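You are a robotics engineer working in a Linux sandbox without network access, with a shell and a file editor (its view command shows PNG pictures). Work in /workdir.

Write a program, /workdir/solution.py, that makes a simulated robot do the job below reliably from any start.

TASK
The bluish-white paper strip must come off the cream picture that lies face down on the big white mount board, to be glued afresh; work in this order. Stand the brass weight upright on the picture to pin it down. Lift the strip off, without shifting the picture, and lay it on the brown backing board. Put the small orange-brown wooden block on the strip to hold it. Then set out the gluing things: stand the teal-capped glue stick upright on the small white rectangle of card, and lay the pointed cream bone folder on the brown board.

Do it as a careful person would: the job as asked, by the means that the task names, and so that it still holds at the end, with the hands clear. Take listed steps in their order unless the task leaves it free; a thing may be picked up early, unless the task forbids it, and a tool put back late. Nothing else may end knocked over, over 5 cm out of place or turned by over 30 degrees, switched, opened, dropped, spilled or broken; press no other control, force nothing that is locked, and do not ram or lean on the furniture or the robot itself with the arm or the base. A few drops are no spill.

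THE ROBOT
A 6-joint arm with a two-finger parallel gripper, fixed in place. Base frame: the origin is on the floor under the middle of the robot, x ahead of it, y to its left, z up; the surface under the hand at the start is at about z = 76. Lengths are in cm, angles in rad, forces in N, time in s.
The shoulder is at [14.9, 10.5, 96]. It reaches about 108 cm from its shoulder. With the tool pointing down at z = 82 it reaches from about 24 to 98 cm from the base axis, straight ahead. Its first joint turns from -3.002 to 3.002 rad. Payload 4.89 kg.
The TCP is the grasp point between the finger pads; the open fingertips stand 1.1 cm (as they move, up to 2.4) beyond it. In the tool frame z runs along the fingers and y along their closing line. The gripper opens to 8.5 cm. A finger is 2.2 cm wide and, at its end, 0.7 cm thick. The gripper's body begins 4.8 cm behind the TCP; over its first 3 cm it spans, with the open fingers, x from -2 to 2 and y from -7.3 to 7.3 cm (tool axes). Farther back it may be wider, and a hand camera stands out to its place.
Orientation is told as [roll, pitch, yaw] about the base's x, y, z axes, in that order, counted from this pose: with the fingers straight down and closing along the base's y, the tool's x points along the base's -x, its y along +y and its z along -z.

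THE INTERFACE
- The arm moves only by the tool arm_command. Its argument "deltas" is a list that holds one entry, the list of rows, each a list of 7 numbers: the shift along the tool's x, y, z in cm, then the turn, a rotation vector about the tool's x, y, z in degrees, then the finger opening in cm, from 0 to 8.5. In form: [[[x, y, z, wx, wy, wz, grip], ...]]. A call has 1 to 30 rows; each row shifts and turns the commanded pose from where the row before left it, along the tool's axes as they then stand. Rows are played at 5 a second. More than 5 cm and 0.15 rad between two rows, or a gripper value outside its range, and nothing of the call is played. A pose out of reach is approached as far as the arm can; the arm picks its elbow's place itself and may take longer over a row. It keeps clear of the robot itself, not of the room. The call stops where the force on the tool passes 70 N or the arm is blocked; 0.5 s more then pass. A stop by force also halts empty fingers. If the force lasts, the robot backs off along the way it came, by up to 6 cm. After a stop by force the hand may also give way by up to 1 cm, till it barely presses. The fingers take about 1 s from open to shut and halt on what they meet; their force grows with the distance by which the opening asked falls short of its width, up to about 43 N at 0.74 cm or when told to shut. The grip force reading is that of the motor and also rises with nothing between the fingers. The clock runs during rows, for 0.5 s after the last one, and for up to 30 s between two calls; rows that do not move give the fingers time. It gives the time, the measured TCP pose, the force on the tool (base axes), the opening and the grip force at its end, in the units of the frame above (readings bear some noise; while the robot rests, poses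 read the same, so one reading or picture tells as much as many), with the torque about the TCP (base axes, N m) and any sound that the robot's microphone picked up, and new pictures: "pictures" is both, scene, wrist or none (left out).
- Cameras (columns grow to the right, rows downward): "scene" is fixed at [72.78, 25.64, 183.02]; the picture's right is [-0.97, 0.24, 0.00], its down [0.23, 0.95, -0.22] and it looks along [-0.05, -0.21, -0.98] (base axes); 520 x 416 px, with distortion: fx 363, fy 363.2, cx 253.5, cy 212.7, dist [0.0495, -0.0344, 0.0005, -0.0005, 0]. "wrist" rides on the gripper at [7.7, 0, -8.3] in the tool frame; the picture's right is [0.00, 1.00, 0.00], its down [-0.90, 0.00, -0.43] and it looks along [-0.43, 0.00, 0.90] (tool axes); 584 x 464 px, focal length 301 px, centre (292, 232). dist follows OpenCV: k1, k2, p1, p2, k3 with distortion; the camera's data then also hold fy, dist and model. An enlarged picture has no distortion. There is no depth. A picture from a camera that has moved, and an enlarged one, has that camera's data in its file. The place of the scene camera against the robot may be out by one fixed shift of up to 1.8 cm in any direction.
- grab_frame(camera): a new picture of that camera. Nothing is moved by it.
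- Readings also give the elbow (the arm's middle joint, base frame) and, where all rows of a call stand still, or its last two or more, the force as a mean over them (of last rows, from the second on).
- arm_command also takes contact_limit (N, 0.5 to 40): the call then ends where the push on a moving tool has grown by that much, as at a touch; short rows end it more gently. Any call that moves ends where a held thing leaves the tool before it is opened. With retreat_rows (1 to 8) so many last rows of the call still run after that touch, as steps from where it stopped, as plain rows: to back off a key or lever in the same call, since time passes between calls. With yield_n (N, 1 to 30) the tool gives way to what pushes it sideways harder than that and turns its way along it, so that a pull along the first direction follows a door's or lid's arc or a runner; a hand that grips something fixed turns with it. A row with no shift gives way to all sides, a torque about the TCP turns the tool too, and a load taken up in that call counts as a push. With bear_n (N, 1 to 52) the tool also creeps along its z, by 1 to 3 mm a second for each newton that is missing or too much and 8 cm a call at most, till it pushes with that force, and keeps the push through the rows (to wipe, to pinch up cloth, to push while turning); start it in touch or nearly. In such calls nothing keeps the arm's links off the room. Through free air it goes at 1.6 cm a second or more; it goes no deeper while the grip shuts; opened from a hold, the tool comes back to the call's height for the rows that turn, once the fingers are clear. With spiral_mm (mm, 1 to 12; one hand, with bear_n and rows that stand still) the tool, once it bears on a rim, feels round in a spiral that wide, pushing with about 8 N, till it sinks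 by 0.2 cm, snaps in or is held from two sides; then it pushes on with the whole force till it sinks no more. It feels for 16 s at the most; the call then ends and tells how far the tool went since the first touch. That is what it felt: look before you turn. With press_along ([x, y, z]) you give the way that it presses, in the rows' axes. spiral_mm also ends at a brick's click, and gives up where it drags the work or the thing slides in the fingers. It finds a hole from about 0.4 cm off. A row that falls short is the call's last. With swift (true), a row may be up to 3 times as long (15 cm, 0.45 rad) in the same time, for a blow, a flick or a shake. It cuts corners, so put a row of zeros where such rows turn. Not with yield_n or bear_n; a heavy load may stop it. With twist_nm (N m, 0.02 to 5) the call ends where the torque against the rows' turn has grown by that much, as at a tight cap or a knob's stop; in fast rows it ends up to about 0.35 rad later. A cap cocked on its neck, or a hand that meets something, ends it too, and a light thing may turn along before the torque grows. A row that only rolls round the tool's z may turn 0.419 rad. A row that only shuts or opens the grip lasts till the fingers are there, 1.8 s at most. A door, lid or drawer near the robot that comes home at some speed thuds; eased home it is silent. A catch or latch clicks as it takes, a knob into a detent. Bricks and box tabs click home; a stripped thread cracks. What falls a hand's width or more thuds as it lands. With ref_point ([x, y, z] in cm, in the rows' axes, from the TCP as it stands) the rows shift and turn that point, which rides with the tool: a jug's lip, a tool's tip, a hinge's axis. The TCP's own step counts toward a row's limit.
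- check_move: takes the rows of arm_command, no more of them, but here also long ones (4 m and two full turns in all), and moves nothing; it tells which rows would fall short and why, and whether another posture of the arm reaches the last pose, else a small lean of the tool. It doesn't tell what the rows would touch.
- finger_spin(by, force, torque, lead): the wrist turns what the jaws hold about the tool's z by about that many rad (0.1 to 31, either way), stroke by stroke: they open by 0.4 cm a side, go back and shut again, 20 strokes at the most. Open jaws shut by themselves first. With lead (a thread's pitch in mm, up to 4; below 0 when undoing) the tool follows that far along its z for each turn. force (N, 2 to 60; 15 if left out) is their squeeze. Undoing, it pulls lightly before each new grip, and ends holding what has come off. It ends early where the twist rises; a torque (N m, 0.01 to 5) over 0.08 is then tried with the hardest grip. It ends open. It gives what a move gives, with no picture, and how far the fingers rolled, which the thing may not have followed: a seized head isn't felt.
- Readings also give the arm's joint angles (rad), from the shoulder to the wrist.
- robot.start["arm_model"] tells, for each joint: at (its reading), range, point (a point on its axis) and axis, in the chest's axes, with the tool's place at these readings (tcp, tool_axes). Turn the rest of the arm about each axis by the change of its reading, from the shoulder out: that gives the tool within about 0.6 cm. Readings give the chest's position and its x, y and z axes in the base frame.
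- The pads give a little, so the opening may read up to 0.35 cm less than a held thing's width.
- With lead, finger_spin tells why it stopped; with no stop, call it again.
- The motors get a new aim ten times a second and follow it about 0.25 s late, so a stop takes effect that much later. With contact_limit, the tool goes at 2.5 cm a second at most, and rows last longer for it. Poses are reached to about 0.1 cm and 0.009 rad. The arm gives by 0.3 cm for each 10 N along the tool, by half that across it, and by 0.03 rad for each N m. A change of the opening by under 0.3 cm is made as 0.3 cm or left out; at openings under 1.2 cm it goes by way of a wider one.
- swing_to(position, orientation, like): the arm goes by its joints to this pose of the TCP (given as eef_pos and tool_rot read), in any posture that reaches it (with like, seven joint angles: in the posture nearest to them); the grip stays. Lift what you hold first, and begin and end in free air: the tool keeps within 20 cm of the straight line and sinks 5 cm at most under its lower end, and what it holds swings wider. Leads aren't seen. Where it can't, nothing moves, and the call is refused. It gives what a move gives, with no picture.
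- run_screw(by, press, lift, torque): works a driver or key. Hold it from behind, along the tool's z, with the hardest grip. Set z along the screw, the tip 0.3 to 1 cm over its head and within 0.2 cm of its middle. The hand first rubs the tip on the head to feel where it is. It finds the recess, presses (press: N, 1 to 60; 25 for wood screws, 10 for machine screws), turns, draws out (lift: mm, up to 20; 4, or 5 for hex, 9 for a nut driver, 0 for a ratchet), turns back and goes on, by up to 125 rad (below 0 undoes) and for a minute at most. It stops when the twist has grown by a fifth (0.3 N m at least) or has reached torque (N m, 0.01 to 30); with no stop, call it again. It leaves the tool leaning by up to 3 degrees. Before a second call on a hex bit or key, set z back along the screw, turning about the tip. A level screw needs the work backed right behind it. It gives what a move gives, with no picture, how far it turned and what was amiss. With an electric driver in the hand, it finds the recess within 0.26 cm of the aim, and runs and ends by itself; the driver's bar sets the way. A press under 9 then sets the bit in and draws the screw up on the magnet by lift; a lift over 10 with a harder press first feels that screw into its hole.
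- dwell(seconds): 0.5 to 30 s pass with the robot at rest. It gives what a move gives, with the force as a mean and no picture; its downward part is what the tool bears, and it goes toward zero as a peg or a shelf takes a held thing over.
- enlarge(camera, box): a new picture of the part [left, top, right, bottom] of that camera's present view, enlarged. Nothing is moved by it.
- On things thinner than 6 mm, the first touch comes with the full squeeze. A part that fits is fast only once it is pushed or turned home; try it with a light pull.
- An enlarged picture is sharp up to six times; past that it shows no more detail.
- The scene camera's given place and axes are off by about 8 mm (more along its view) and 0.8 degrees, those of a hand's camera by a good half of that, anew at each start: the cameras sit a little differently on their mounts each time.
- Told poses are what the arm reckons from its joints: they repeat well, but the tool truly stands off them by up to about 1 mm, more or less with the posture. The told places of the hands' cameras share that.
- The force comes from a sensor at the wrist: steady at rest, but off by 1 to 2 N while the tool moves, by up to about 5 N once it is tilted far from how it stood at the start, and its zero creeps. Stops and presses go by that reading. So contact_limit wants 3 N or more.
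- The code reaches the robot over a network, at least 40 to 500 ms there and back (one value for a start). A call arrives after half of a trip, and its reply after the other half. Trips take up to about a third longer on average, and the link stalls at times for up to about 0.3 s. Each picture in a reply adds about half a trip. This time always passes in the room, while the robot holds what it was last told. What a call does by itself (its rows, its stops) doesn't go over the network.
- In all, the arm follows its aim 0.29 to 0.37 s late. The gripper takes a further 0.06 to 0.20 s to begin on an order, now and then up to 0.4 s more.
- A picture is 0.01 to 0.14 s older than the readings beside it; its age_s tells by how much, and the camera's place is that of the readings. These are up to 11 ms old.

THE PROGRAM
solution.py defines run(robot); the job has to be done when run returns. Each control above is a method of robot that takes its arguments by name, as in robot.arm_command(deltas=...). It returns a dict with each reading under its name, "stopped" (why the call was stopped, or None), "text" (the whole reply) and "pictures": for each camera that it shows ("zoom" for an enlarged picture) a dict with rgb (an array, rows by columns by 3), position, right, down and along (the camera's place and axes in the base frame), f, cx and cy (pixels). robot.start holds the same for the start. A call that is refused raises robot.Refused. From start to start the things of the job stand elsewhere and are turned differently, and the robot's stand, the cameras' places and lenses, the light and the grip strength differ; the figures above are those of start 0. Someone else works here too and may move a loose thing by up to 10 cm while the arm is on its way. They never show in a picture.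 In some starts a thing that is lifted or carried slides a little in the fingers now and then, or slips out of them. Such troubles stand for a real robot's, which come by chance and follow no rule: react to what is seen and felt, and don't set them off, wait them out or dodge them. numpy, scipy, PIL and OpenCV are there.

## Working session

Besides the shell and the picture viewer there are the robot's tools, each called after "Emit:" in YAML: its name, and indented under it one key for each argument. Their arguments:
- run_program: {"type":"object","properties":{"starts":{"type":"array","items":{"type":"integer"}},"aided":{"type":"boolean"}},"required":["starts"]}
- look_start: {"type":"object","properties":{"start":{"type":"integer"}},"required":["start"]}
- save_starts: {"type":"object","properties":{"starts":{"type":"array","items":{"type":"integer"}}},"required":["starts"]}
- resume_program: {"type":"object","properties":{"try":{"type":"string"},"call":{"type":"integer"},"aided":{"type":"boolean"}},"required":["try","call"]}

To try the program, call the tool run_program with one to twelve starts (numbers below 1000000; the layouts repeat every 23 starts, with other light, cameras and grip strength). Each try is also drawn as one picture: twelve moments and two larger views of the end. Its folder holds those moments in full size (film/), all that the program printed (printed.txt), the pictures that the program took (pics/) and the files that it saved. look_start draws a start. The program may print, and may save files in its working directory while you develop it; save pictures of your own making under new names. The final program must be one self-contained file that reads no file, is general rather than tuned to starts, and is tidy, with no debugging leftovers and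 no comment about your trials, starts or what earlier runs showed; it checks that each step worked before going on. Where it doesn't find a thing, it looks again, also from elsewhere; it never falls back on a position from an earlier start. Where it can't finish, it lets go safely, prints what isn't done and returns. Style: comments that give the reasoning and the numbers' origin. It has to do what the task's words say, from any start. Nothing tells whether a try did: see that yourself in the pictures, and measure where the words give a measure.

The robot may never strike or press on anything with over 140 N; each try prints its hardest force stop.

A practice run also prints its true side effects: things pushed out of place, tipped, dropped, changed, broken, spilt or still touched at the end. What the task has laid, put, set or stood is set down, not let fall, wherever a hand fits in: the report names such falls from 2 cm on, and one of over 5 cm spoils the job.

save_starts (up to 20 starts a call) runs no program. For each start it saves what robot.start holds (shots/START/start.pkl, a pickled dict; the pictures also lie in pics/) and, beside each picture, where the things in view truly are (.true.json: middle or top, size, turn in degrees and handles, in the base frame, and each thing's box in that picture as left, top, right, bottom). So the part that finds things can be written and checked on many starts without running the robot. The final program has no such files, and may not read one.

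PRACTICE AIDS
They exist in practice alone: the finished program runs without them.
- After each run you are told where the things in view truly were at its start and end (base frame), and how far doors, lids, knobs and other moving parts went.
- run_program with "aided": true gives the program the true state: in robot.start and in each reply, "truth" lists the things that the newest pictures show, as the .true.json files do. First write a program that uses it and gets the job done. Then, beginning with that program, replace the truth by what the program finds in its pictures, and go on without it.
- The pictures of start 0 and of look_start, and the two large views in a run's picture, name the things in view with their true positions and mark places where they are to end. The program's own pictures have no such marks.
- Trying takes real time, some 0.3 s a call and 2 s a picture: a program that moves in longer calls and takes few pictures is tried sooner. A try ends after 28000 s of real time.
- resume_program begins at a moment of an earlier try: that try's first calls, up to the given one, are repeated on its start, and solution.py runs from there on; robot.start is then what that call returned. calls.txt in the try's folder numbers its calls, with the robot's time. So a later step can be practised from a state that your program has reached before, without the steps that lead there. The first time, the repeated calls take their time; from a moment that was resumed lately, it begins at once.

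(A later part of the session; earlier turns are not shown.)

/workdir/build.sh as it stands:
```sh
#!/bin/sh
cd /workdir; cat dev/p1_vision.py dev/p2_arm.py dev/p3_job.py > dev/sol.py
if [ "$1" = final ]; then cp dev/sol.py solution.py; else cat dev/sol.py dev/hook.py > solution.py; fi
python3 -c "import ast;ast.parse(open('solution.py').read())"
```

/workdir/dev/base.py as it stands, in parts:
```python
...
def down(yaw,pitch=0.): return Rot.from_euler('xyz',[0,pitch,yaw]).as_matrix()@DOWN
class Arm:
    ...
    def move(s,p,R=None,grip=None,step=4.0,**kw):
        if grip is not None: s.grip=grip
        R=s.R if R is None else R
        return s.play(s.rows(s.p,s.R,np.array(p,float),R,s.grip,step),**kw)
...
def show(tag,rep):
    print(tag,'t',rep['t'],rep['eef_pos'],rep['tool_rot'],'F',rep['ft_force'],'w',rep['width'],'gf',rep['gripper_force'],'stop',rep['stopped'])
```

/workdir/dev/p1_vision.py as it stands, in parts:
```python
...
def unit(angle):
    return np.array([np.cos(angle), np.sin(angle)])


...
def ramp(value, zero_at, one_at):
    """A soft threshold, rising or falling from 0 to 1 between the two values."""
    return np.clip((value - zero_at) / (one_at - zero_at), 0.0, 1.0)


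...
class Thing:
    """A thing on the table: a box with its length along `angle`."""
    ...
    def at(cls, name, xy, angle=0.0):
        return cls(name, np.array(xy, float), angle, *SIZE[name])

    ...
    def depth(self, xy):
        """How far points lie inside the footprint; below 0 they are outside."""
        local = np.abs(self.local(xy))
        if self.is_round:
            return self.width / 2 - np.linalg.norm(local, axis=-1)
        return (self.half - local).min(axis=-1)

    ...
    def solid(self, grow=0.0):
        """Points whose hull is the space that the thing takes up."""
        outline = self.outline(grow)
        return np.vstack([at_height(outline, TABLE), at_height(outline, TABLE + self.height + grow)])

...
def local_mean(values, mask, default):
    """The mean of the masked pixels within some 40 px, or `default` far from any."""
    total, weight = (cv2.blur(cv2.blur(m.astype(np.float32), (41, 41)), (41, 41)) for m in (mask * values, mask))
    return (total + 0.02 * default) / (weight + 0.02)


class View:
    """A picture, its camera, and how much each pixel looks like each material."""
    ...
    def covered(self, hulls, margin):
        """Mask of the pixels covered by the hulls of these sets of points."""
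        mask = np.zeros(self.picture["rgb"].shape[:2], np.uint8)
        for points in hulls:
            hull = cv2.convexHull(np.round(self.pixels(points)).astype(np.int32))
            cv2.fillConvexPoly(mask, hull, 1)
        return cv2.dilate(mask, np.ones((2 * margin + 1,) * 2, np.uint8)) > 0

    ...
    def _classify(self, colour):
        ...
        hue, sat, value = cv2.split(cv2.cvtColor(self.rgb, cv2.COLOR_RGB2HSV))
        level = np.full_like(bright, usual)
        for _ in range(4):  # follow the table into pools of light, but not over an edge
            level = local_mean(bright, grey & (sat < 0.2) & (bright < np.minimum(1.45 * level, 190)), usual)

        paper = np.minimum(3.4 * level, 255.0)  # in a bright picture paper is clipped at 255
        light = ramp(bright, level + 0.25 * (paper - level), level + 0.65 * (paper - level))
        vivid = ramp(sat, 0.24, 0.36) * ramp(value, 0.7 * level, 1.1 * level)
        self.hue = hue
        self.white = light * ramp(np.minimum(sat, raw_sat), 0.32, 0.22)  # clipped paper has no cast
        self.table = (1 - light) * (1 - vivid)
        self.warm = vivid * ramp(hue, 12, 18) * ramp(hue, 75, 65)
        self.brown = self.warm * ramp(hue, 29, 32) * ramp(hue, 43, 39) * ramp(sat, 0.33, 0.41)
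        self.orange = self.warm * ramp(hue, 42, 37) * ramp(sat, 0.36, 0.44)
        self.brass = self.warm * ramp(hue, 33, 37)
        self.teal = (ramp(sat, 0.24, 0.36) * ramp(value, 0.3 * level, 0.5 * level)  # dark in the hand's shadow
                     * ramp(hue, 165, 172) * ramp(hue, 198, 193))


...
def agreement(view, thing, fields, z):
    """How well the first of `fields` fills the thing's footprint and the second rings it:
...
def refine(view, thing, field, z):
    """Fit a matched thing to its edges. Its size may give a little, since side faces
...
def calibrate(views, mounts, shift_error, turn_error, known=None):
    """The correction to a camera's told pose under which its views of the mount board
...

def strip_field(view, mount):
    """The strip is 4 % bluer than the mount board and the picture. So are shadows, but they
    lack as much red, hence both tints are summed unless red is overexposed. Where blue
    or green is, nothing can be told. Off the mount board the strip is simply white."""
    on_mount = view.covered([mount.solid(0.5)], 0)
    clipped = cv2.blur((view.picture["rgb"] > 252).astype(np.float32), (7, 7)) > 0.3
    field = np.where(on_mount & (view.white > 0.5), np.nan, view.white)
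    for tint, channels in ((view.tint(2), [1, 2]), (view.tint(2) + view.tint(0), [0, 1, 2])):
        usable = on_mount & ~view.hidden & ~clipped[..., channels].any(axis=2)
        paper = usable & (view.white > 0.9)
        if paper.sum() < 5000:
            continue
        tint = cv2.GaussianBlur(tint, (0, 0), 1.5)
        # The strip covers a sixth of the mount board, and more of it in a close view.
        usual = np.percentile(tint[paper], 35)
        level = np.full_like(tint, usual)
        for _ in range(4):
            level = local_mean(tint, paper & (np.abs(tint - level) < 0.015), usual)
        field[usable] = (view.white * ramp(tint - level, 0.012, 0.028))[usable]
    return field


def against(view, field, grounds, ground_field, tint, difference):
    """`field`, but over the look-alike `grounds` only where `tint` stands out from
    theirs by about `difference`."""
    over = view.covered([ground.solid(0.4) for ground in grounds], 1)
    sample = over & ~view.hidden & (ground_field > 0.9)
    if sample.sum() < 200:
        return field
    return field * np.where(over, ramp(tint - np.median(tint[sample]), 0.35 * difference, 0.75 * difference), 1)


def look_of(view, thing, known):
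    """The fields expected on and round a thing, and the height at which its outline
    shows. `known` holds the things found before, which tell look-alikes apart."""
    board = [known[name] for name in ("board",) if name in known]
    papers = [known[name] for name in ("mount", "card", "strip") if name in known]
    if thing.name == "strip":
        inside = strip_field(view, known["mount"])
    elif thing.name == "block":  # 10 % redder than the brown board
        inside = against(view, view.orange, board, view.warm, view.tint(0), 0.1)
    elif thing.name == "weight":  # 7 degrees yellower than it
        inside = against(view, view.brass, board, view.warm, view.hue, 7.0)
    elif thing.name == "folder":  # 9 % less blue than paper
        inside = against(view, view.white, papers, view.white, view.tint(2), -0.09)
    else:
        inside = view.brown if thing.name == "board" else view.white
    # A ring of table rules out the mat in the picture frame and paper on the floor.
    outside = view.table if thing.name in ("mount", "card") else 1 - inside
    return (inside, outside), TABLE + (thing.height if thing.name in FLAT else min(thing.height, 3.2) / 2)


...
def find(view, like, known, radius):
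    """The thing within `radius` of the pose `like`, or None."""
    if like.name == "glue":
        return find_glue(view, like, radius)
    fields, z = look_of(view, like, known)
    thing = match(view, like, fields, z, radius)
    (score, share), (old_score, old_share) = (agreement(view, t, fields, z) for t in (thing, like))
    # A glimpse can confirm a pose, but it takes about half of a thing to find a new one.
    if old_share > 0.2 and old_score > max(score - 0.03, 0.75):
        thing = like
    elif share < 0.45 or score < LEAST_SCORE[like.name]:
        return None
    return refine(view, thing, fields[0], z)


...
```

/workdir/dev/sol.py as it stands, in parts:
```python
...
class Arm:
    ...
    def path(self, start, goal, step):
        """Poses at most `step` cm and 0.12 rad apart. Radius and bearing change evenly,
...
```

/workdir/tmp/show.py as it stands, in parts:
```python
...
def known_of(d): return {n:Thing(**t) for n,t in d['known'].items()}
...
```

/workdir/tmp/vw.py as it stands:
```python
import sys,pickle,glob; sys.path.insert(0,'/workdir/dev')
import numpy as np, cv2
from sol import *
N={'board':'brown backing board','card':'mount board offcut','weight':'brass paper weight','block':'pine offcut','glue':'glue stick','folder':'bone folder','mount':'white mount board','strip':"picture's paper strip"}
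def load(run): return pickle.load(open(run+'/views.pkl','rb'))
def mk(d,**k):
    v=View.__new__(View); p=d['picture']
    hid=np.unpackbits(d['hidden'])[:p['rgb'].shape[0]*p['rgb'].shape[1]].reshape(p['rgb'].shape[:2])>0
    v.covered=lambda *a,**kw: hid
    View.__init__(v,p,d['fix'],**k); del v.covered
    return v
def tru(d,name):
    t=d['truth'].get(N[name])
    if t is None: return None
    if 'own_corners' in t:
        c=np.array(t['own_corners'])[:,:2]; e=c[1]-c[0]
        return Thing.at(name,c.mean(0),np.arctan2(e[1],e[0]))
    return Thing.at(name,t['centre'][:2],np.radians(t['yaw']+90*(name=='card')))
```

View /workdir/tmp/a.png

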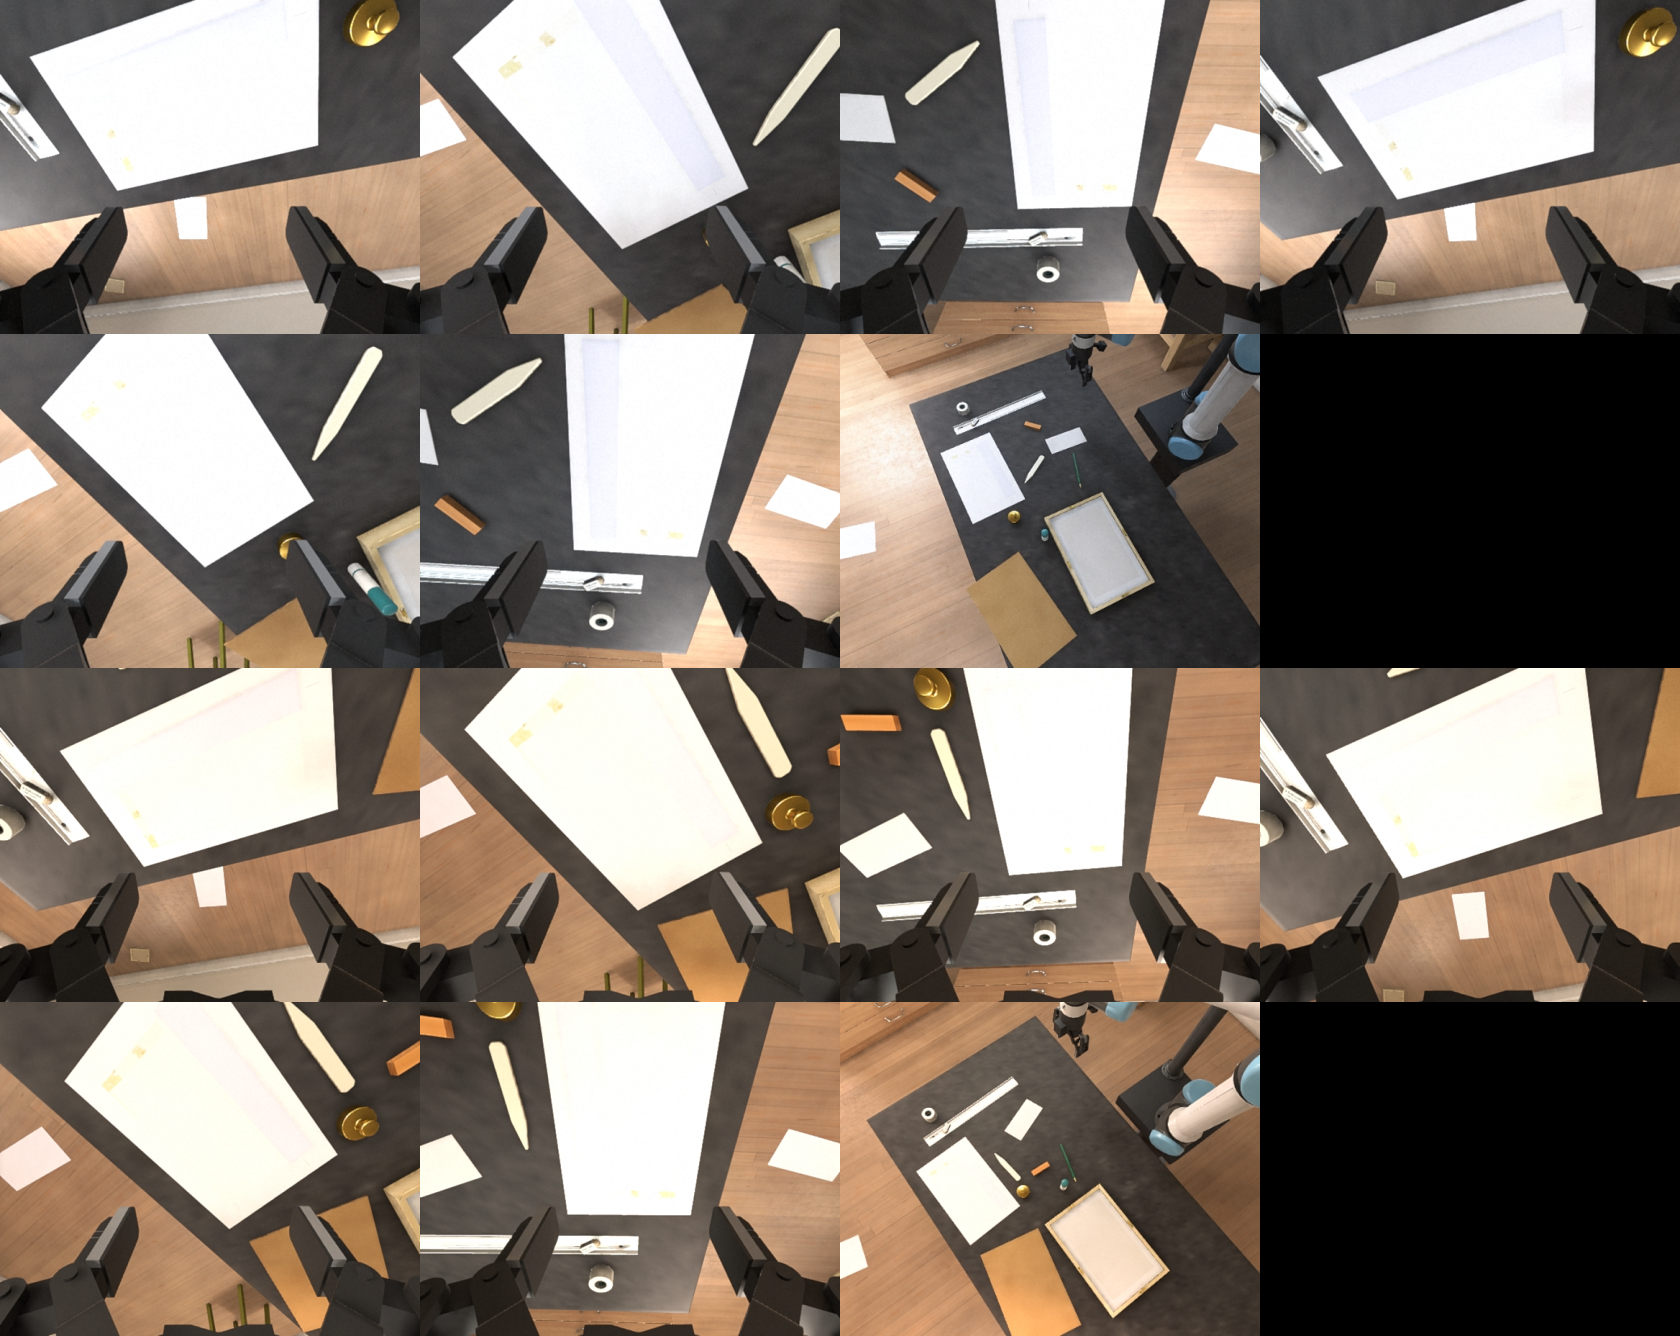

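```bash
cd /workdir && cat > dev/e13.py <<'EOF'
import pickle
def run(robot):
    a=Arm(robot); out=[]; yaw=-0.3
    def shot(tag,n=1):
        for i in range(n):
            p=robot.grab_frame(camera='wrist')['pictures']['wrist']; im=p['rgb']; out.append((tag,p))
            w=im.min(2)>170
            print(tag,'mean %.0f'%im.mean(),'paper share %.2f'%w.mean(),np.median(im[w],0),(im[w]>252).mean(0).round(2),'dark',np.percentile(im.mean(2),[5,25]).round(0))
    shot('here',5)
    robot.dwell(seconds=4); shot('waited',2)
    z=robot.enlarge(camera='wrist',box=[200,60,400,220])['pictures']['zoom']; out.append(('zoom',z)); print('zoom',np.median(z['rgb'],(0,1)))
    for h in (16,10,6):
        a.move([86,-27,76+h],down(0)); shot('h%d'%h,3)
    for i in range(3):
        p=robot.grab_frame(camera='scene')['pictures']['scene']; out.append(('scene',p)); print('scene',p['rgb'].mean())
    pickle.dump(out,open('out.pkl','wb'))
EOF
cat dev/base.py dev/e13.py > solution.py; head -12 runs/023_start66/calls.txt
```

```text
1 5.0 s arm_command
2 5.2 s grab_frame
3 8.7 s arm_command
4 8.8 s grab_frame
5 14.5 s arm_command
6 14.7 s grab_frame
7 21.0 s arm_command
8 21.2 s grab_frame
9 25.0 s arm_command
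10 25.2 s grab_frame
11 31.1 s arm_command
12 31.4 s grab_frame
```

Emit:
resume_program:
  try: "023_start66"
  call: 1

```text
start 66: the program ran to its end; ended at 21 s after 24 calls; force stops 0; side effects: none; picture: runs/024_start66/film.png
truly, at the start (base frame, cm): brass paper weight middle [70.7, -12.7, 78.2], turned 112.0 degrees; watercolour picture middle [87.5, -27.0, 76.1], its own corners [[96.3, -40.8, 76.2], [95.2, -12.6, 76.2], [78.8, -13.2, 76.2], [79.9, -41.5, 76.2]], 100% lying open; picture's paper strip middle [80.7, -27.5, 76.2], its own corners [[84.2, -42.1, 76.3], [81.9, -12.5, 76.3], [77.2, -12.8, 76.2], [79.5, -42.5, 76.2]], 100% lying open; brown backing board middle [89.5, 17.4, 76.1], turned 78.0 degrees; pine offcut middle [59.9, -16.2, 76.7], turned -4.0 degrees; glue stick middle [57.0, -5.0, 80.8], turned 5.0 degrees; mount board offcut middle [52.8, -37.6, 76.1], turned 112.0 degrees; bone folder middle [70.0, -25.0, 76.3], turned -83.0 degrees; green pencil middle [49.5, -11.5, 76.4], turned 74.0 degrees
truly, at the end (base frame, cm): brass paper weight middle [70.7, -12.7, 78.2], turned 112.0 degrees; watercolour picture middle [87.5, -27.0, 76.1], its own corners [[96.3, -40.8, 76.2], [95.2, -12.6, 76.2], [78.8, -13.2, 76.2], [79.9, -41.5, 76.2]], 100% lying open; picture's paper strip middle [80.7, -27.5, 76.2], its own corners [[84.2, -42.1, 76.3], [81.9, -12.5, 76.3], [77.2, -12.8, 76.2], [79.5, -42.5, 76.2]], 100% lying open; brown backing board middle [89.5, 17.4, 76.1], turned 78.0 degrees; pine offcut middle [59.9, -16.2, 76.7], turned -4.0 degrees; glue stick middle [57.0, -5.0, 80.8], turned 5.0 degrees; mount board offcut middle [52.8, -37.6, 76.1], turned 112.0 degrees; bone folder middle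 [70.0, -25.0, 76.3], turned -83.0 degrees; white mount board middle [87.4, -26.8, 76.1], turned 92.0 degrees; eraser middle [80.7, -52.5, 76.9], turned 33.0 degrees; third length of tape middle [83.6, -59.2, 77.5], its own corners [[85.1, -60.1, 76.1], [82.0, -59.0, 76.1], [81.9, -59.1, 79.0], [85.0, -60.0, 79.0]], 18% lying open; aluminium ruler middle [67.8, -53.3, 76.4], turned 92.0 degrees; opened tape roll middle [82.9, -61.4, 77.5], turned 90.0 degrees; green pencil middle [49.5, -11.5, 76.4], turned 74.0 degrees; left turn button middle [59.7, 3.1, 79.2], turned to 0.0 degrees (shut 0.0, open 90.0)
truly, parts that move: left turn button turns from 0 (shut) to 90 (open) degrees: 0 at the start, 0 to 0 on the way, 0 at the end
here mean 138 paper share 0.29 [255. 254. 245.] [0.95 0.74 0.08] dark [25. 72.]
here mean 138 paper share 0.29 [255. 253. 240.] [0.94 0.54 0.02] dark [25. 72.]
here mean 139 paper share 0.29 [255. 254. 245.] [0.95 0.72 0.06] dark [26. 73.]
here mean 135 paper share 0.29 [255. 249. 236.] [0.92 0.33 0.01] dark [25. 71.]
here mean 140 paper share 0.29 [255. 255. 247.] [0.96 0.79 0.15] dark [26. 74.]
waited mean 137 paper share 0.29 [255. 253. 240.] [0.94 0.52 0.02] dark [25. 72.]
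waited mean 141 paper share 0.29 [255. 255. 248.] [0.96 0.81 0.18] dark [26. 75.]
zoom [245. 229. 213.]
h16 mean 151 paper share 0.44 [255. 253. 242.] [0.91 0.55 0.01] dark [29. 69.]
h16 mean 152 paper share 0.44 [255. 254. 245.] [0.94 0.66 0.03] dark [29. 70.]
h16 mean 155 paper share 0.44 [255. 255. 253.] [0.97 0.83 0.56] dark [31. 73.]
h10 mean 172 paper share 0.62 [254. 240. 229.] [0.6 0.  0. ] dark [28. 76.]
h10 mean 179 paper share 0.62 [255. 252. 241.] [0.83 0.46 0.  ] dark [30. 80.]
h10 mean 170 paper share 0.62 [251. 236. 226.] [0.44 0.   0.  ] dark [27. 75.]
h6 mean 199 paper share 0.76 [255. 251. 240.] [0.8  0.44 0.  ] dark [ 34. 207.]
h6 mean 205 paper share 0.76 [255. 255. 253.] [0.9  0.77 0.56] dark [ 37. 220.]
h6 mean 191 paper share 0.76 [253. 238. 226.] [0.53 0.   0.  ] dark [ 31. 196.]
scene 128.83694372534518
scene 129.18415156558186
scene 129.17584134615385
```

```bash
cd /workdir && cat > dev/e13.py <<'EOF'
import pickle
def run(robot):
    a=Arm(robot); out=[]
    def z(cam,box):
        for i in range(3):
            p=robot.enlarge(camera=cam,box=box)['pictures']['zoom']; im=p['rgb']; out.append((cam,p)); w=im.min(2)>150
            print(cam,box,im.shape,'mean %.0f share %.2f'%(im.mean(),w.mean()),np.median(im[w],0),(im[w]>252).mean(0).round(2),'f %.0f'%p['f'])
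    z('wrist',[0,0,584,464]); z('wrist',[80,0,480,270]); z('wrist',[160,40,440,200]); z('wrist',[200,60,300,120])
    a.move([50,-20,105])
    z('scene',[90,160,230,310]); z('scene',[130,200,190,270])
    pickle.dump(out,open('out.pkl','wb'))
    print(out[0][1].keys())
EOF
cat dev/base.py dev/e13.py > solution.py
```

```text
(no output)
```

Emit:
resume_program:
  try: "023_start66"
  call: 1

```text
start 66: the program ran to its end; ended at 14 s after 19 calls; force stops 0; side effects: none; picture: runs/025_start66/film.png
truly, at the start (base frame, cm): brass paper weight middle [70.7, -12.7, 78.2], turned 112.0 degrees; watercolour picture middle [87.5, -27.0, 76.1], its own corners [[96.3, -40.8, 76.2], [95.2, -12.6, 76.2], [78.8, -13.2, 76.2], [79.9, -41.5, 76.2]], 100% lying open; picture's paper strip middle [80.7, -27.5, 76.2], its own corners [[84.2, -42.1, 76.3], [81.9, -12.5, 76.3], [77.2, -12.8, 76.2], [79.5, -42.5, 76.2]], 100% lying open; brown backing board middle [89.5, 17.4, 76.1], turned 78.0 degrees; pine offcut middle [59.9, -16.2, 76.7], turned -4.0 degrees; glue stick middle [57.0, -5.0, 80.8], turned 5.0 degrees; mount board offcut middle [52.8, -37.6, 76.1], turned 112.0 degrees; bone folder middle [70.0, -25.0, 76.3], turned -83.0 degrees; green pencil middle [49.5, -11.5, 76.4], turned 74.0 degrees
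truly, at the end (base frame, cm): brass paper weight middle [70.7, -12.7, 78.2], turned 112.0 degrees; watercolour picture middle [87.5, -27.0, 76.1], its own corners [[96.3, -40.8, 76.2], [95.2, -12.6, 76.2], [78.8, -13.2, 76.2], [79.9, -41.5, 76.2]], 100% lying open; picture's paper strip middle [80.7, -27.5, 76.2], its own corners [[84.2, -42.1, 76.3], [81.9, -12.5, 76.3], [77.2, -12.8, 76.2], [79.5, -42.5, 76.2]], 100% lying open; brown backing board middle [89.5, 17.4, 76.1], turned 78.0 degrees; pine offcut middle [59.9, -16.2, 76.7], turned -4.0 degrees; glue stick middle [57.0, -5.0, 80.8], turned 5.0 degrees; mount board offcut middle [52.8, -37.6, 76.1], turned 112.0 degrees; bone folder middle [70.0, -25.0, 76.3], turned -83.0 degrees; green pencil middle [49.5, -11.5, 76.4], turned 74.0 degrees; left turn button middle [59.7, 3.1, 79.2], turned to 0.0 degrees (shut 0.0, open 90.0)
truly, parts that move: left turn button turns from 0 (shut) to 90 (open) degrees: 0 at the start, 0 to 0 on the way, 0 at the end
wrist [0, 0, 584, 464] (464, 584, 3) mean 145 share 0.32 [255. 255. 254.] [0.88 0.88 0.73] f 301
wrist [0, 0, 584, 464] (464, 584, 3) mean 137 share 0.29 [255. 253. 239.] [0.93 0.54 0.02] f 301
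wrist [0, 0, 584, 464] (464, 584, 3) mean 139 share 0.30 [255. 254. 244.] [0.93 0.71 0.07] f 301
wrist [80, 0, 480, 270] (464, 584, 3) mean 178 share 0.58 [255. 248. 234.] [0.93 0.19 0.01] f 440
wrist [80, 0, 480, 270] (464, 584, 3) mean 184 share 0.58 [255. 255. 246.] [0.97 0.78 0.1 ] f 440
wrist [80, 0, 480, 270] (464, 584, 3) mean 187 share 0.58 [255. 255. 254.] [0.97 0.96 0.78] f 440
wrist [160, 40, 440, 200] (464, 584, 3) mean 229 share 0.89 [255. 254. 240.] [0.97 0.61 0.  ] f 628
wrist [160, 40, 440, 200] (464, 584, 3) mean 228 share 0.89 [255. 253. 239.] [0.97 0.52 0.  ] f 628
wrist [160, 40, 440, 200] (464, 584, 3) mean 232 share 0.89 [255. 255. 247.] [0.97 0.85 0.07] f 628
wrist [200, 60, 300, 120] (464, 584, 3) mean 249 share 0.98 [255. 255. 253.] [0.96 0.95 0.58] f 1758
wrist [200, 60, 300, 120] (464, 584, 3) mean 244 share 0.98 [255. 249. 241.] [0.96 0.3  0.  ] f 1758
wrist [200, 60, 300, 120] (464, 584, 3) mean 245 share 0.98 [255. 251. 242.] [0.96 0.38 0.  ] f 1758
scene [90, 160, 230, 310] (417, 520, 3) mean 139 share 0.33 [255. 249. 232.] [0.96 0.14 0.  ] f 999
scene [90, 160, 230, 310] (417, 520, 3) mean 139 share 0.33 [255. 249. 232.] [0.96 0.14 0.  ] f 999
scene [90, 160, 230, 310] (417, 520, 3) mean 139 share 0.33 [255. 249. 232.] [0.96 0.14 0.  ] f 999
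scene [130, 200, 190, 270] (417, 520, 3) mean 226 share 0.89 [255. 249. 232.] [0.98 0.07 0.  ] f 2141
scene [130, 200, 190, 270] (417, 520, 3) mean 226 share 0.89 [255. 249. 232.] [0.98 0.07 0.  ] f 2141
scene [130, 200, 190, 270] (417, 520, 3) mean 226 share 0.89 [255. 249. 232.] [0.98 0.07 0.  ] f 2141
dict_keys(['position', 'right', 'down', 'along', 'f', 'cx', 'cy', 'age_s', 'rgb'])
```

```bash
cd /workdir && python3 - <<'EOF'
s=open('dev/p1_vision.py').read()
a=s.index('def strip_field'); b=s.index('def against')
s=s[:a]+'''def strip_field(view, mount):
    """The strip reflects 4 % less red and green than the mount board and the picture, so
    it is bluer. So are shadows, but they lack red only, hence both tints are summed.
    Where green is overexposed nothing can be told. Off the mount board it is simply white."""
    on_mount = view.covered([mount.solid(0.5)], 0)
    paper = on_mount & ~view.hidden & (view.white > 0.9)
    if paper.sum() < 500:
        return view.white * ~on_mount
    tint = cv2.GaussianBlur(view.tint(2) + view.tint(0), (0, 0), 1.5)
    # The strip covers a sixth of the mount board, and more of it in a close view.
    usual = np.percentile(tint[paper], 35)
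    level = np.full_like(tint, usual)
    for _ in range(4):
        level = local_mean(tint, paper & (np.abs(tint - level) < 0.015), usual)
    bluer = np.where(view.overexposed, np.nan, ramp(tint - level, 0.012, 0.028))
    return view.white * np.where(on_mount, bluer, 1)


'''+s[b:]
s=s.replace('''        self.hue = hue
''','''        self.hue = hue
        self.overexposed = raw[..., 1] > 254.5
''')
s=s.replace('''else 1 - inside
''','''else 1 - np.nan_to_num(inside)
''')
s=s.replace("return refine(view, thing, fields[0], z)","return refine(view, thing, np.nan_to_num(fields[0]), z)")
open('dev/p1_vision.py','w').write(s)
EOF
./build.sh; cat > tmp/s3.py <<'EOF'
import sys; sys.path.insert(0,'/workdir/tmp')
from vw import *
import glob,json
mode=sys.argv[1]
if mode=='wrist':
  for run in sorted(sum((glob.glob('runs/%s_*'%r) for r in sys.argv[2:]),[])):
    V=load(run); out=[]
    for i,d in enumerate(V[:16]):
        m=tru(d,'mount'); s=tru(d,'strip')
        if m is None or s is None or m.depth(s.xy)<0 or d['held']: continue
        if np.linalg.norm(np.array(d['picture']['position'][:2])-s.xy)>18 or d['picture']['position'][2]<97: continue
        v=mk(d,table_colour=d.get('colour'))
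        t=find(v,Thing.at('strip',m.xy,m.angle),{'mount':m},13)
        f,z=look_of(v,s,{'mount':m}); sc,sh=agreement(v,s,f,z)
        out.append('%d:%s(%.1f,%.1f)'%(i,'-' if t is None else '%.1f'%np.linalg.norm(t.xy-s.xy),sc,sh))
    print(run[5:],*out)
else:
  out=[]
  for k in range(80):
    st=pickle.load(open(f'shots/{k}/start.pkl','rb')); T={t['name']:t for t in json.load(open(f'shots/{k}/pics/000_scene.true.json'))} if 1 else 0
    d={'truth':T}; m=tru(d,'mount'); s=tru(d,'strip')
    if m is None or s is None: out.append('%d:?'%k); continue
    v=View(st['pictures']['scene'],np.zeros(6)); m2=find(v,m,{},8)
    if m2 is None: out.append('%d:nomount'%k); continue
    calibrate([v],[m2],1.5,.012,m)
    t=find(v,Thing.at('strip',m.xy,m.angle),{'mount':m},13)
    f,z=look_of(v,s,{'mount':m}); sc,sh=agreement(v,s,f,z)
    out.append('%d:%s(%.1f,%.1f)'%(k,'-' if t is None else '%.1f'%np.linalg.norm(t.xy-s.xy),sc,sh))
  print(*out)
EOF
python3 -c "
import json; j=json.load(open('shots/3/pics/000_scene.true.json')); print(type(j), list(j)[:3] if isinstance(j,dict) else j[0])"
python3 tmp/s3.py wrist 023 020_start5 020 | sort -u
```

```text
<class 'dict'> ['time_s', 'things']
020_start1 0:0.7(0.7,1.0) 1:0.6(0.7,0.8) 2:0.4(0.9,1.0) 3:0.2(1.0,1.0) 9:0.2(1.0,1.0) 11:0.1(1.0,1.0)
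020_start3 0:0.5(0.9,1.0) 1:0.3(0.7,0.8) 2:0.9(0.6,1.0) 3:0.1(1.0,1.0) 4:5.0(0.7,0.9) 5:7.1(0.7,0.8) 11:0.2(1.0,1.0) 13:0.3(0.8,1.0) 14:5.7(0.7,0.8) 15:0.2(0.9,1.0)
020_start5 0:0.2(0.9,1.0) 1:0.2(1.0,0.8) 2:0.4(0.9,1.0) 3:0.1(0.9,1.0) 9:0.1(0.9,1.0) 11:0.1(0.7,0.7)
020_start6 0:0.6(0.8,1.0) 1:0.5(0.8,0.9) 2:0.5(0.9,1.0) 3:0.2(0.9,1.0) 4:1.7(0.6,0.4) 5:-(0.7,0.1) 7:0.1(1.0,1.0) 8:-(0.6,0.3) 13:0.0(1.0,1.0) 15:0.1(0.9,1.0)
020_start7 0:0.5(0.8,1.0) 1:1.1(0.9,0.8) 2:0.4(0.9,1.0) 3:0.2(0.7,1.0) 9:0.1(0.6,1.0) 11:0.1(1.0,1.0) 12:0.2(0.6,1.0) 15:0.1(0.7,0.7)
020_start8 0:0.7(0.7,1.0) 1:0.4(0.9,1.0) 2:0.8(0.8,0.9) 3:0.2(0.9,1.0) 9:0.2(0.9,1.0) 11:0.3(0.9,1.0)
023_start3 0:0.5(0.9,1.0) 1:0.3(0.7,0.8) 2:0.9(0.6,1.0) 3:0.2(1.0,1.0) 9:0.1(1.0,1.0) 11:0.1(1.0,1.0)
023_start39 0:0.9(0.7,1.0) 1:0.8(0.6,0.9) 2:0.9(0.7,1.0) 3:0.1(1.0,1.0) 8:0.1(1.0,1.0) 13:0.1(1.0,1.0) 14:0.1(0.9,1.0)
023_start48 0:1.4(0.7,1.0) 1:1.1(0.5,0.8) 2:1.5(0.5,1.0) 3:0.2(0.9,1.0) 7:0.2(0.9,1.0) 14:0.2(0.9,1.0)
023_start61 0:0.6(0.7,1.0) 1:0.5(0.9,1.0) 2:0.4(0.9,0.9) 3:0.1(0.9,1.0) 4:-(0.9,0.0) 5:-(-1.0,0.0) 7:0.1(0.9,1.0) 8:-(0.9,0.0) 9:-(0.9,0.1) 10:-(0.7,0.0) 14:0.1(0.9,1.0)
023_start66 0:0.1(0.7,0.6) 1:-(0.2,0.5) 2:-(0.0,0.0) 3:-(0.0,0.4) 4:0.0(1.0,0.9) 5:-(0.0,0.1)
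023_start67 0:0.4(0.8,1.0) 1:0.6(0.9,0.8) 2:0.7(0.9,1.0) 3:0.1(1.0,1.0) 9:0.1(0.9,1.0) 11:0.1(0.9,1.0)
023_start7 0:0.5(0.5,1.0) 1:1.1(0.9,0.8) 2:0.6(0.6,1.0) 3:0.1(1.0,1.0) 9:0.2(0.6,1.0) 11:3.5(0.6,1.0)
023_start9 0:-(0.0,0.1) 1:7.0(0.6,0.8) 2:-(0.3,1.0) 3:0.1(0.8,1.0) 4:-(0.0,0.0) 5:-(0.2,0.9)
```

```bash
cd /workdir && sed -i "s/for t in json.load(open(f'shots\/{k}\/pics\/000_scene.true.json'))}/for t in json.load(open(f'shots\/{k}\/pics\/000_scene.true.json'))['things']}/" tmp/s3.py && python3 tmp/s3.py scene; python3 tmp/show.py tmp/a.png 020_start3:4:strip 020_start3:14:strip 023_start7:11:strip 023_start9:1:strip 023_start9:2:strip 023_start9:5:strip
```

```text
0:? 1:? 2:? 3:? 4:0.1(0.9,1.0) 5:? 6:0.1(0.9,1.0) 7:? 8:-(-1.0,0.0) 9:? 10:? 11:? 12:? 13:? 14:? 15:? 16:? 17:? 18:? 19:? 20:? 21:? 22:0.1(0.8,1.0) 23:0.1(0.5,1.0) 24:? 25:? 26:? 27:? 28:? 29:0.1(0.9,1.0) 30:? 31:0.1(0.9,1.0) 32:? 33:? 34:? 35:? 36:? 37:0.1(0.9,1.0) 38:? 39:0.0(0.9,1.0) 40:? 41:? 42:? 43:? 44:? 45:? 46:? 47:? 48:? 49:0.0(0.9,1.0) 50:0.1(0.9,1.0) 51:? 52:0.0(0.9,1.0) 53:0.1(0.9,1.0) 54:? 55:? 56:? 57:? 58:? 59:? 60:? 61:? 62:? 63:? 64:? 65:-(0.0,0.8) 66:? 67:? 68:? 69:? 70:? 71:? 72:? 73:-(0.0,0.0) 74:? 75:? 76:? 77:-(0.1,0.8) 78:? 79:?Traceback (most recent call last):
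  File "/workdir/tmp/show.py", line 21, in <module>
    r,i,n=a.split(':'); ps.append(panel('runs/'+r,int(i),n))
                                  ~~~~~^^^^^^^^^^^^^^^^^^^^
  File "/workdir/tmp/show.py", line 5, in panel
    d=load(run)[i]; v=mk(d,table_colour=d['colour']); kn=known_of(d); th=kn[name]
                                                                         ~~^^^^^^
KeyError: 'strip'
```

View /workdir/tmp/a.png

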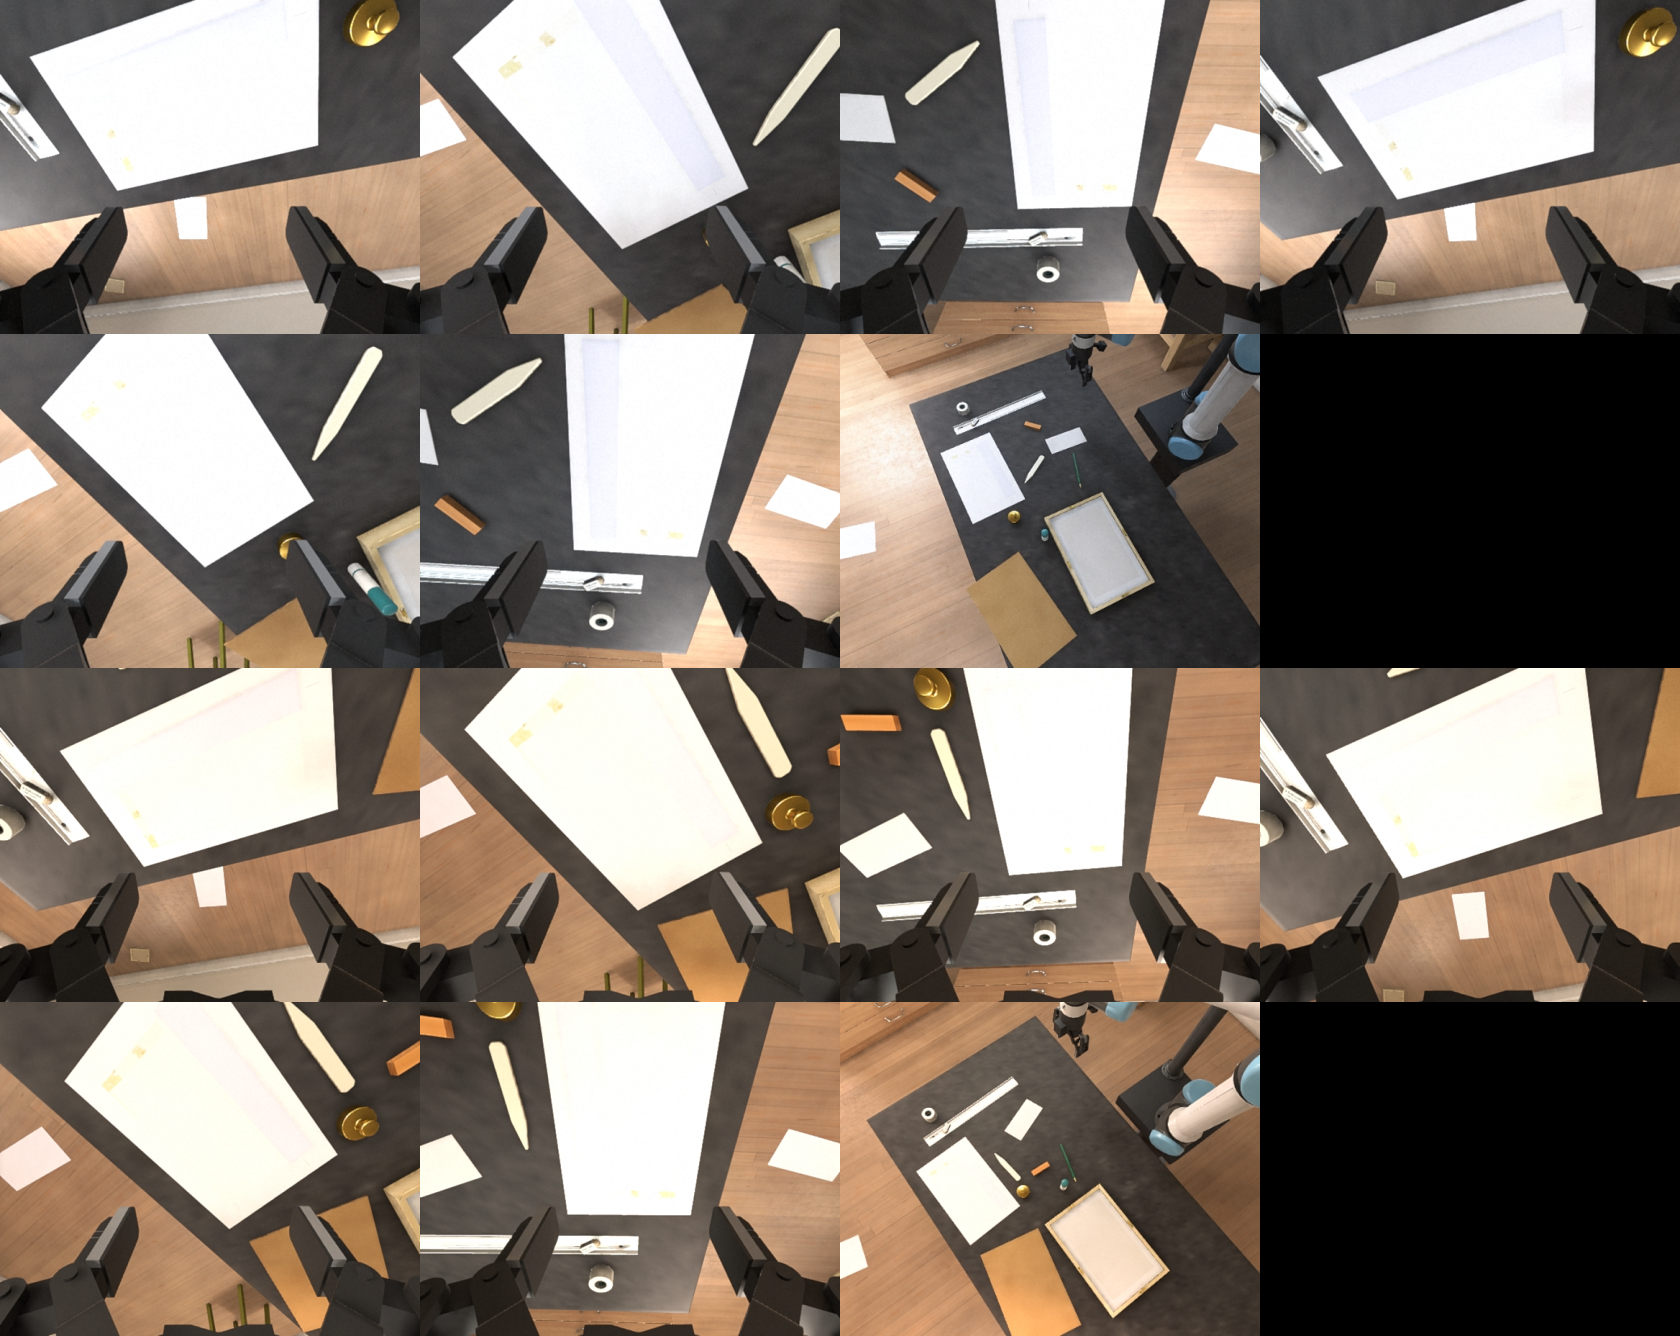

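```bash
cd /workdir && python3 - <<'EOF'
s=open('tmp/show.py').read()
s=s.replace("kn=known_of(d); th=kn[name]","kn=known_of(d); th=kn.get(name) or tru(d,name)")
open('tmp/show.py','w').write(s)
s=open('tmp/s3.py').read()
s=s.replace("    if m is None or s is None: out.append('%d:?'%k); continue","""    if 'watercolour picture' in T and m is None:
        c=np.array(T['watercolour picture']['own_corners'])[:,:2]; e=c[1]-c[0]; a=np.arctan2(e[1],e[0]); m=Thing.at('mount',c.mean(0)+.3*unit(a),a)
    if m is None or s is None: out.append('%d:?'%k); continue""")
open('tmp/s3.py','w').write(s)
EOF
python3 tmp/s3.py scene; python3 tmp/show.py tmp/b.png 020_start3:4:strip 020_start3:14:strip 023_start7:11:strip 023_start9:1:strip 023_start9:2:strip 023_start9:5:strip
```

```text
0:0.2(0.7,1.0) 1:0.3(0.9,1.0) 2:0.2(0.9,1.0) 3:4.3(0.6,0.5) 4:0.1(0.9,1.0) 5:0.3(0.6,1.0) 6:0.1(0.9,1.0) 7:-(0.3,1.0) 8:-(-1.0,0.0) 9:-(0.1,1.0) 10:-(0.4,1.0) 11:0.2(0.9,1.0) 12:0.4(0.8,1.0) 13:-(-1.0,0.0) 14:0.3(0.8,0.9) 15:0.2(0.9,1.0) 16:0.4(0.7,1.0) 17:0.4(0.9,1.0) 18:0.2(0.9,1.0) 19:0.1(0.9,1.0) 20:0.2(0.9,1.0) 21:0.2(0.8,1.0) 22:0.1(0.8,1.0) 23:0.1(0.5,1.0) 24:-(0.0,0.0) 25:0.2(0.9,1.0) 26:0.2(0.9,1.0) 27:0.1(0.9,1.0) 28:-(-1.0,0.0) 29:0.1(0.9,1.0) 30:-(-1.0,0.0) 31:0.1(0.9,1.0) 32:0.1(0.9,1.0) 33:0.2(0.8,1.0) 34:0.2(0.9,1.0) 35:0.2(0.8,1.0) 36:-(0.0,0.1) 37:0.1(0.9,1.0) 38:0.3(0.9,1.0) 39:0.0(0.9,1.0) 40:1.5(0.8,0.9) 41:0.3(0.7,1.0) 42:0.2(0.9,1.0) 43:0.4(0.9,1.0) 44:0.2(0.9,1.0) 45:0.1(0.9,1.0) 46:0.2(0.9,1.0) 47:0.1(0.8,1.0) 48:-(0.0,0.0) 49:0.0(0.9,1.0) 50:0.1(0.9,1.0) 51:-(0.5,1.0) 52:0.0(0.9,1.0) 53:0.1(0.9,1.0) 54:-(0.0,0.1) 55:0.2(0.9,1.0) 56:0.2(0.9,1.0) 57:0.2(0.9,1.0) 58:-(-1.0,0.0) 59:0.2(0.9,1.0) 60:0.2(0.7,1.0) 61:0.1(0.9,1.0) 62:0.3(0.9,1.0) 63:0.2(0.9,1.0) 64:0.2(0.8,1.0) 65:-(0.0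,0.8) 66:-(0.3,0.6) 67:0.3(0.9,1.0) 68:0.2(0.9,1.0) 69:0.2(0.9,1.0) 70:0.2(0.8,1.0) 71:0.5(0.7,1.0) 72:-(-1.0,0.0) 73:-(0.0,0.0) 74:0.3(0.8,1.0) 75:0.3(0.9,1.0) 76:0.2(0.9,1.0) 77:-(0.1,0.8) 78:0.2(0.8,1.0) 79:0.1(0.9,1.0)
```

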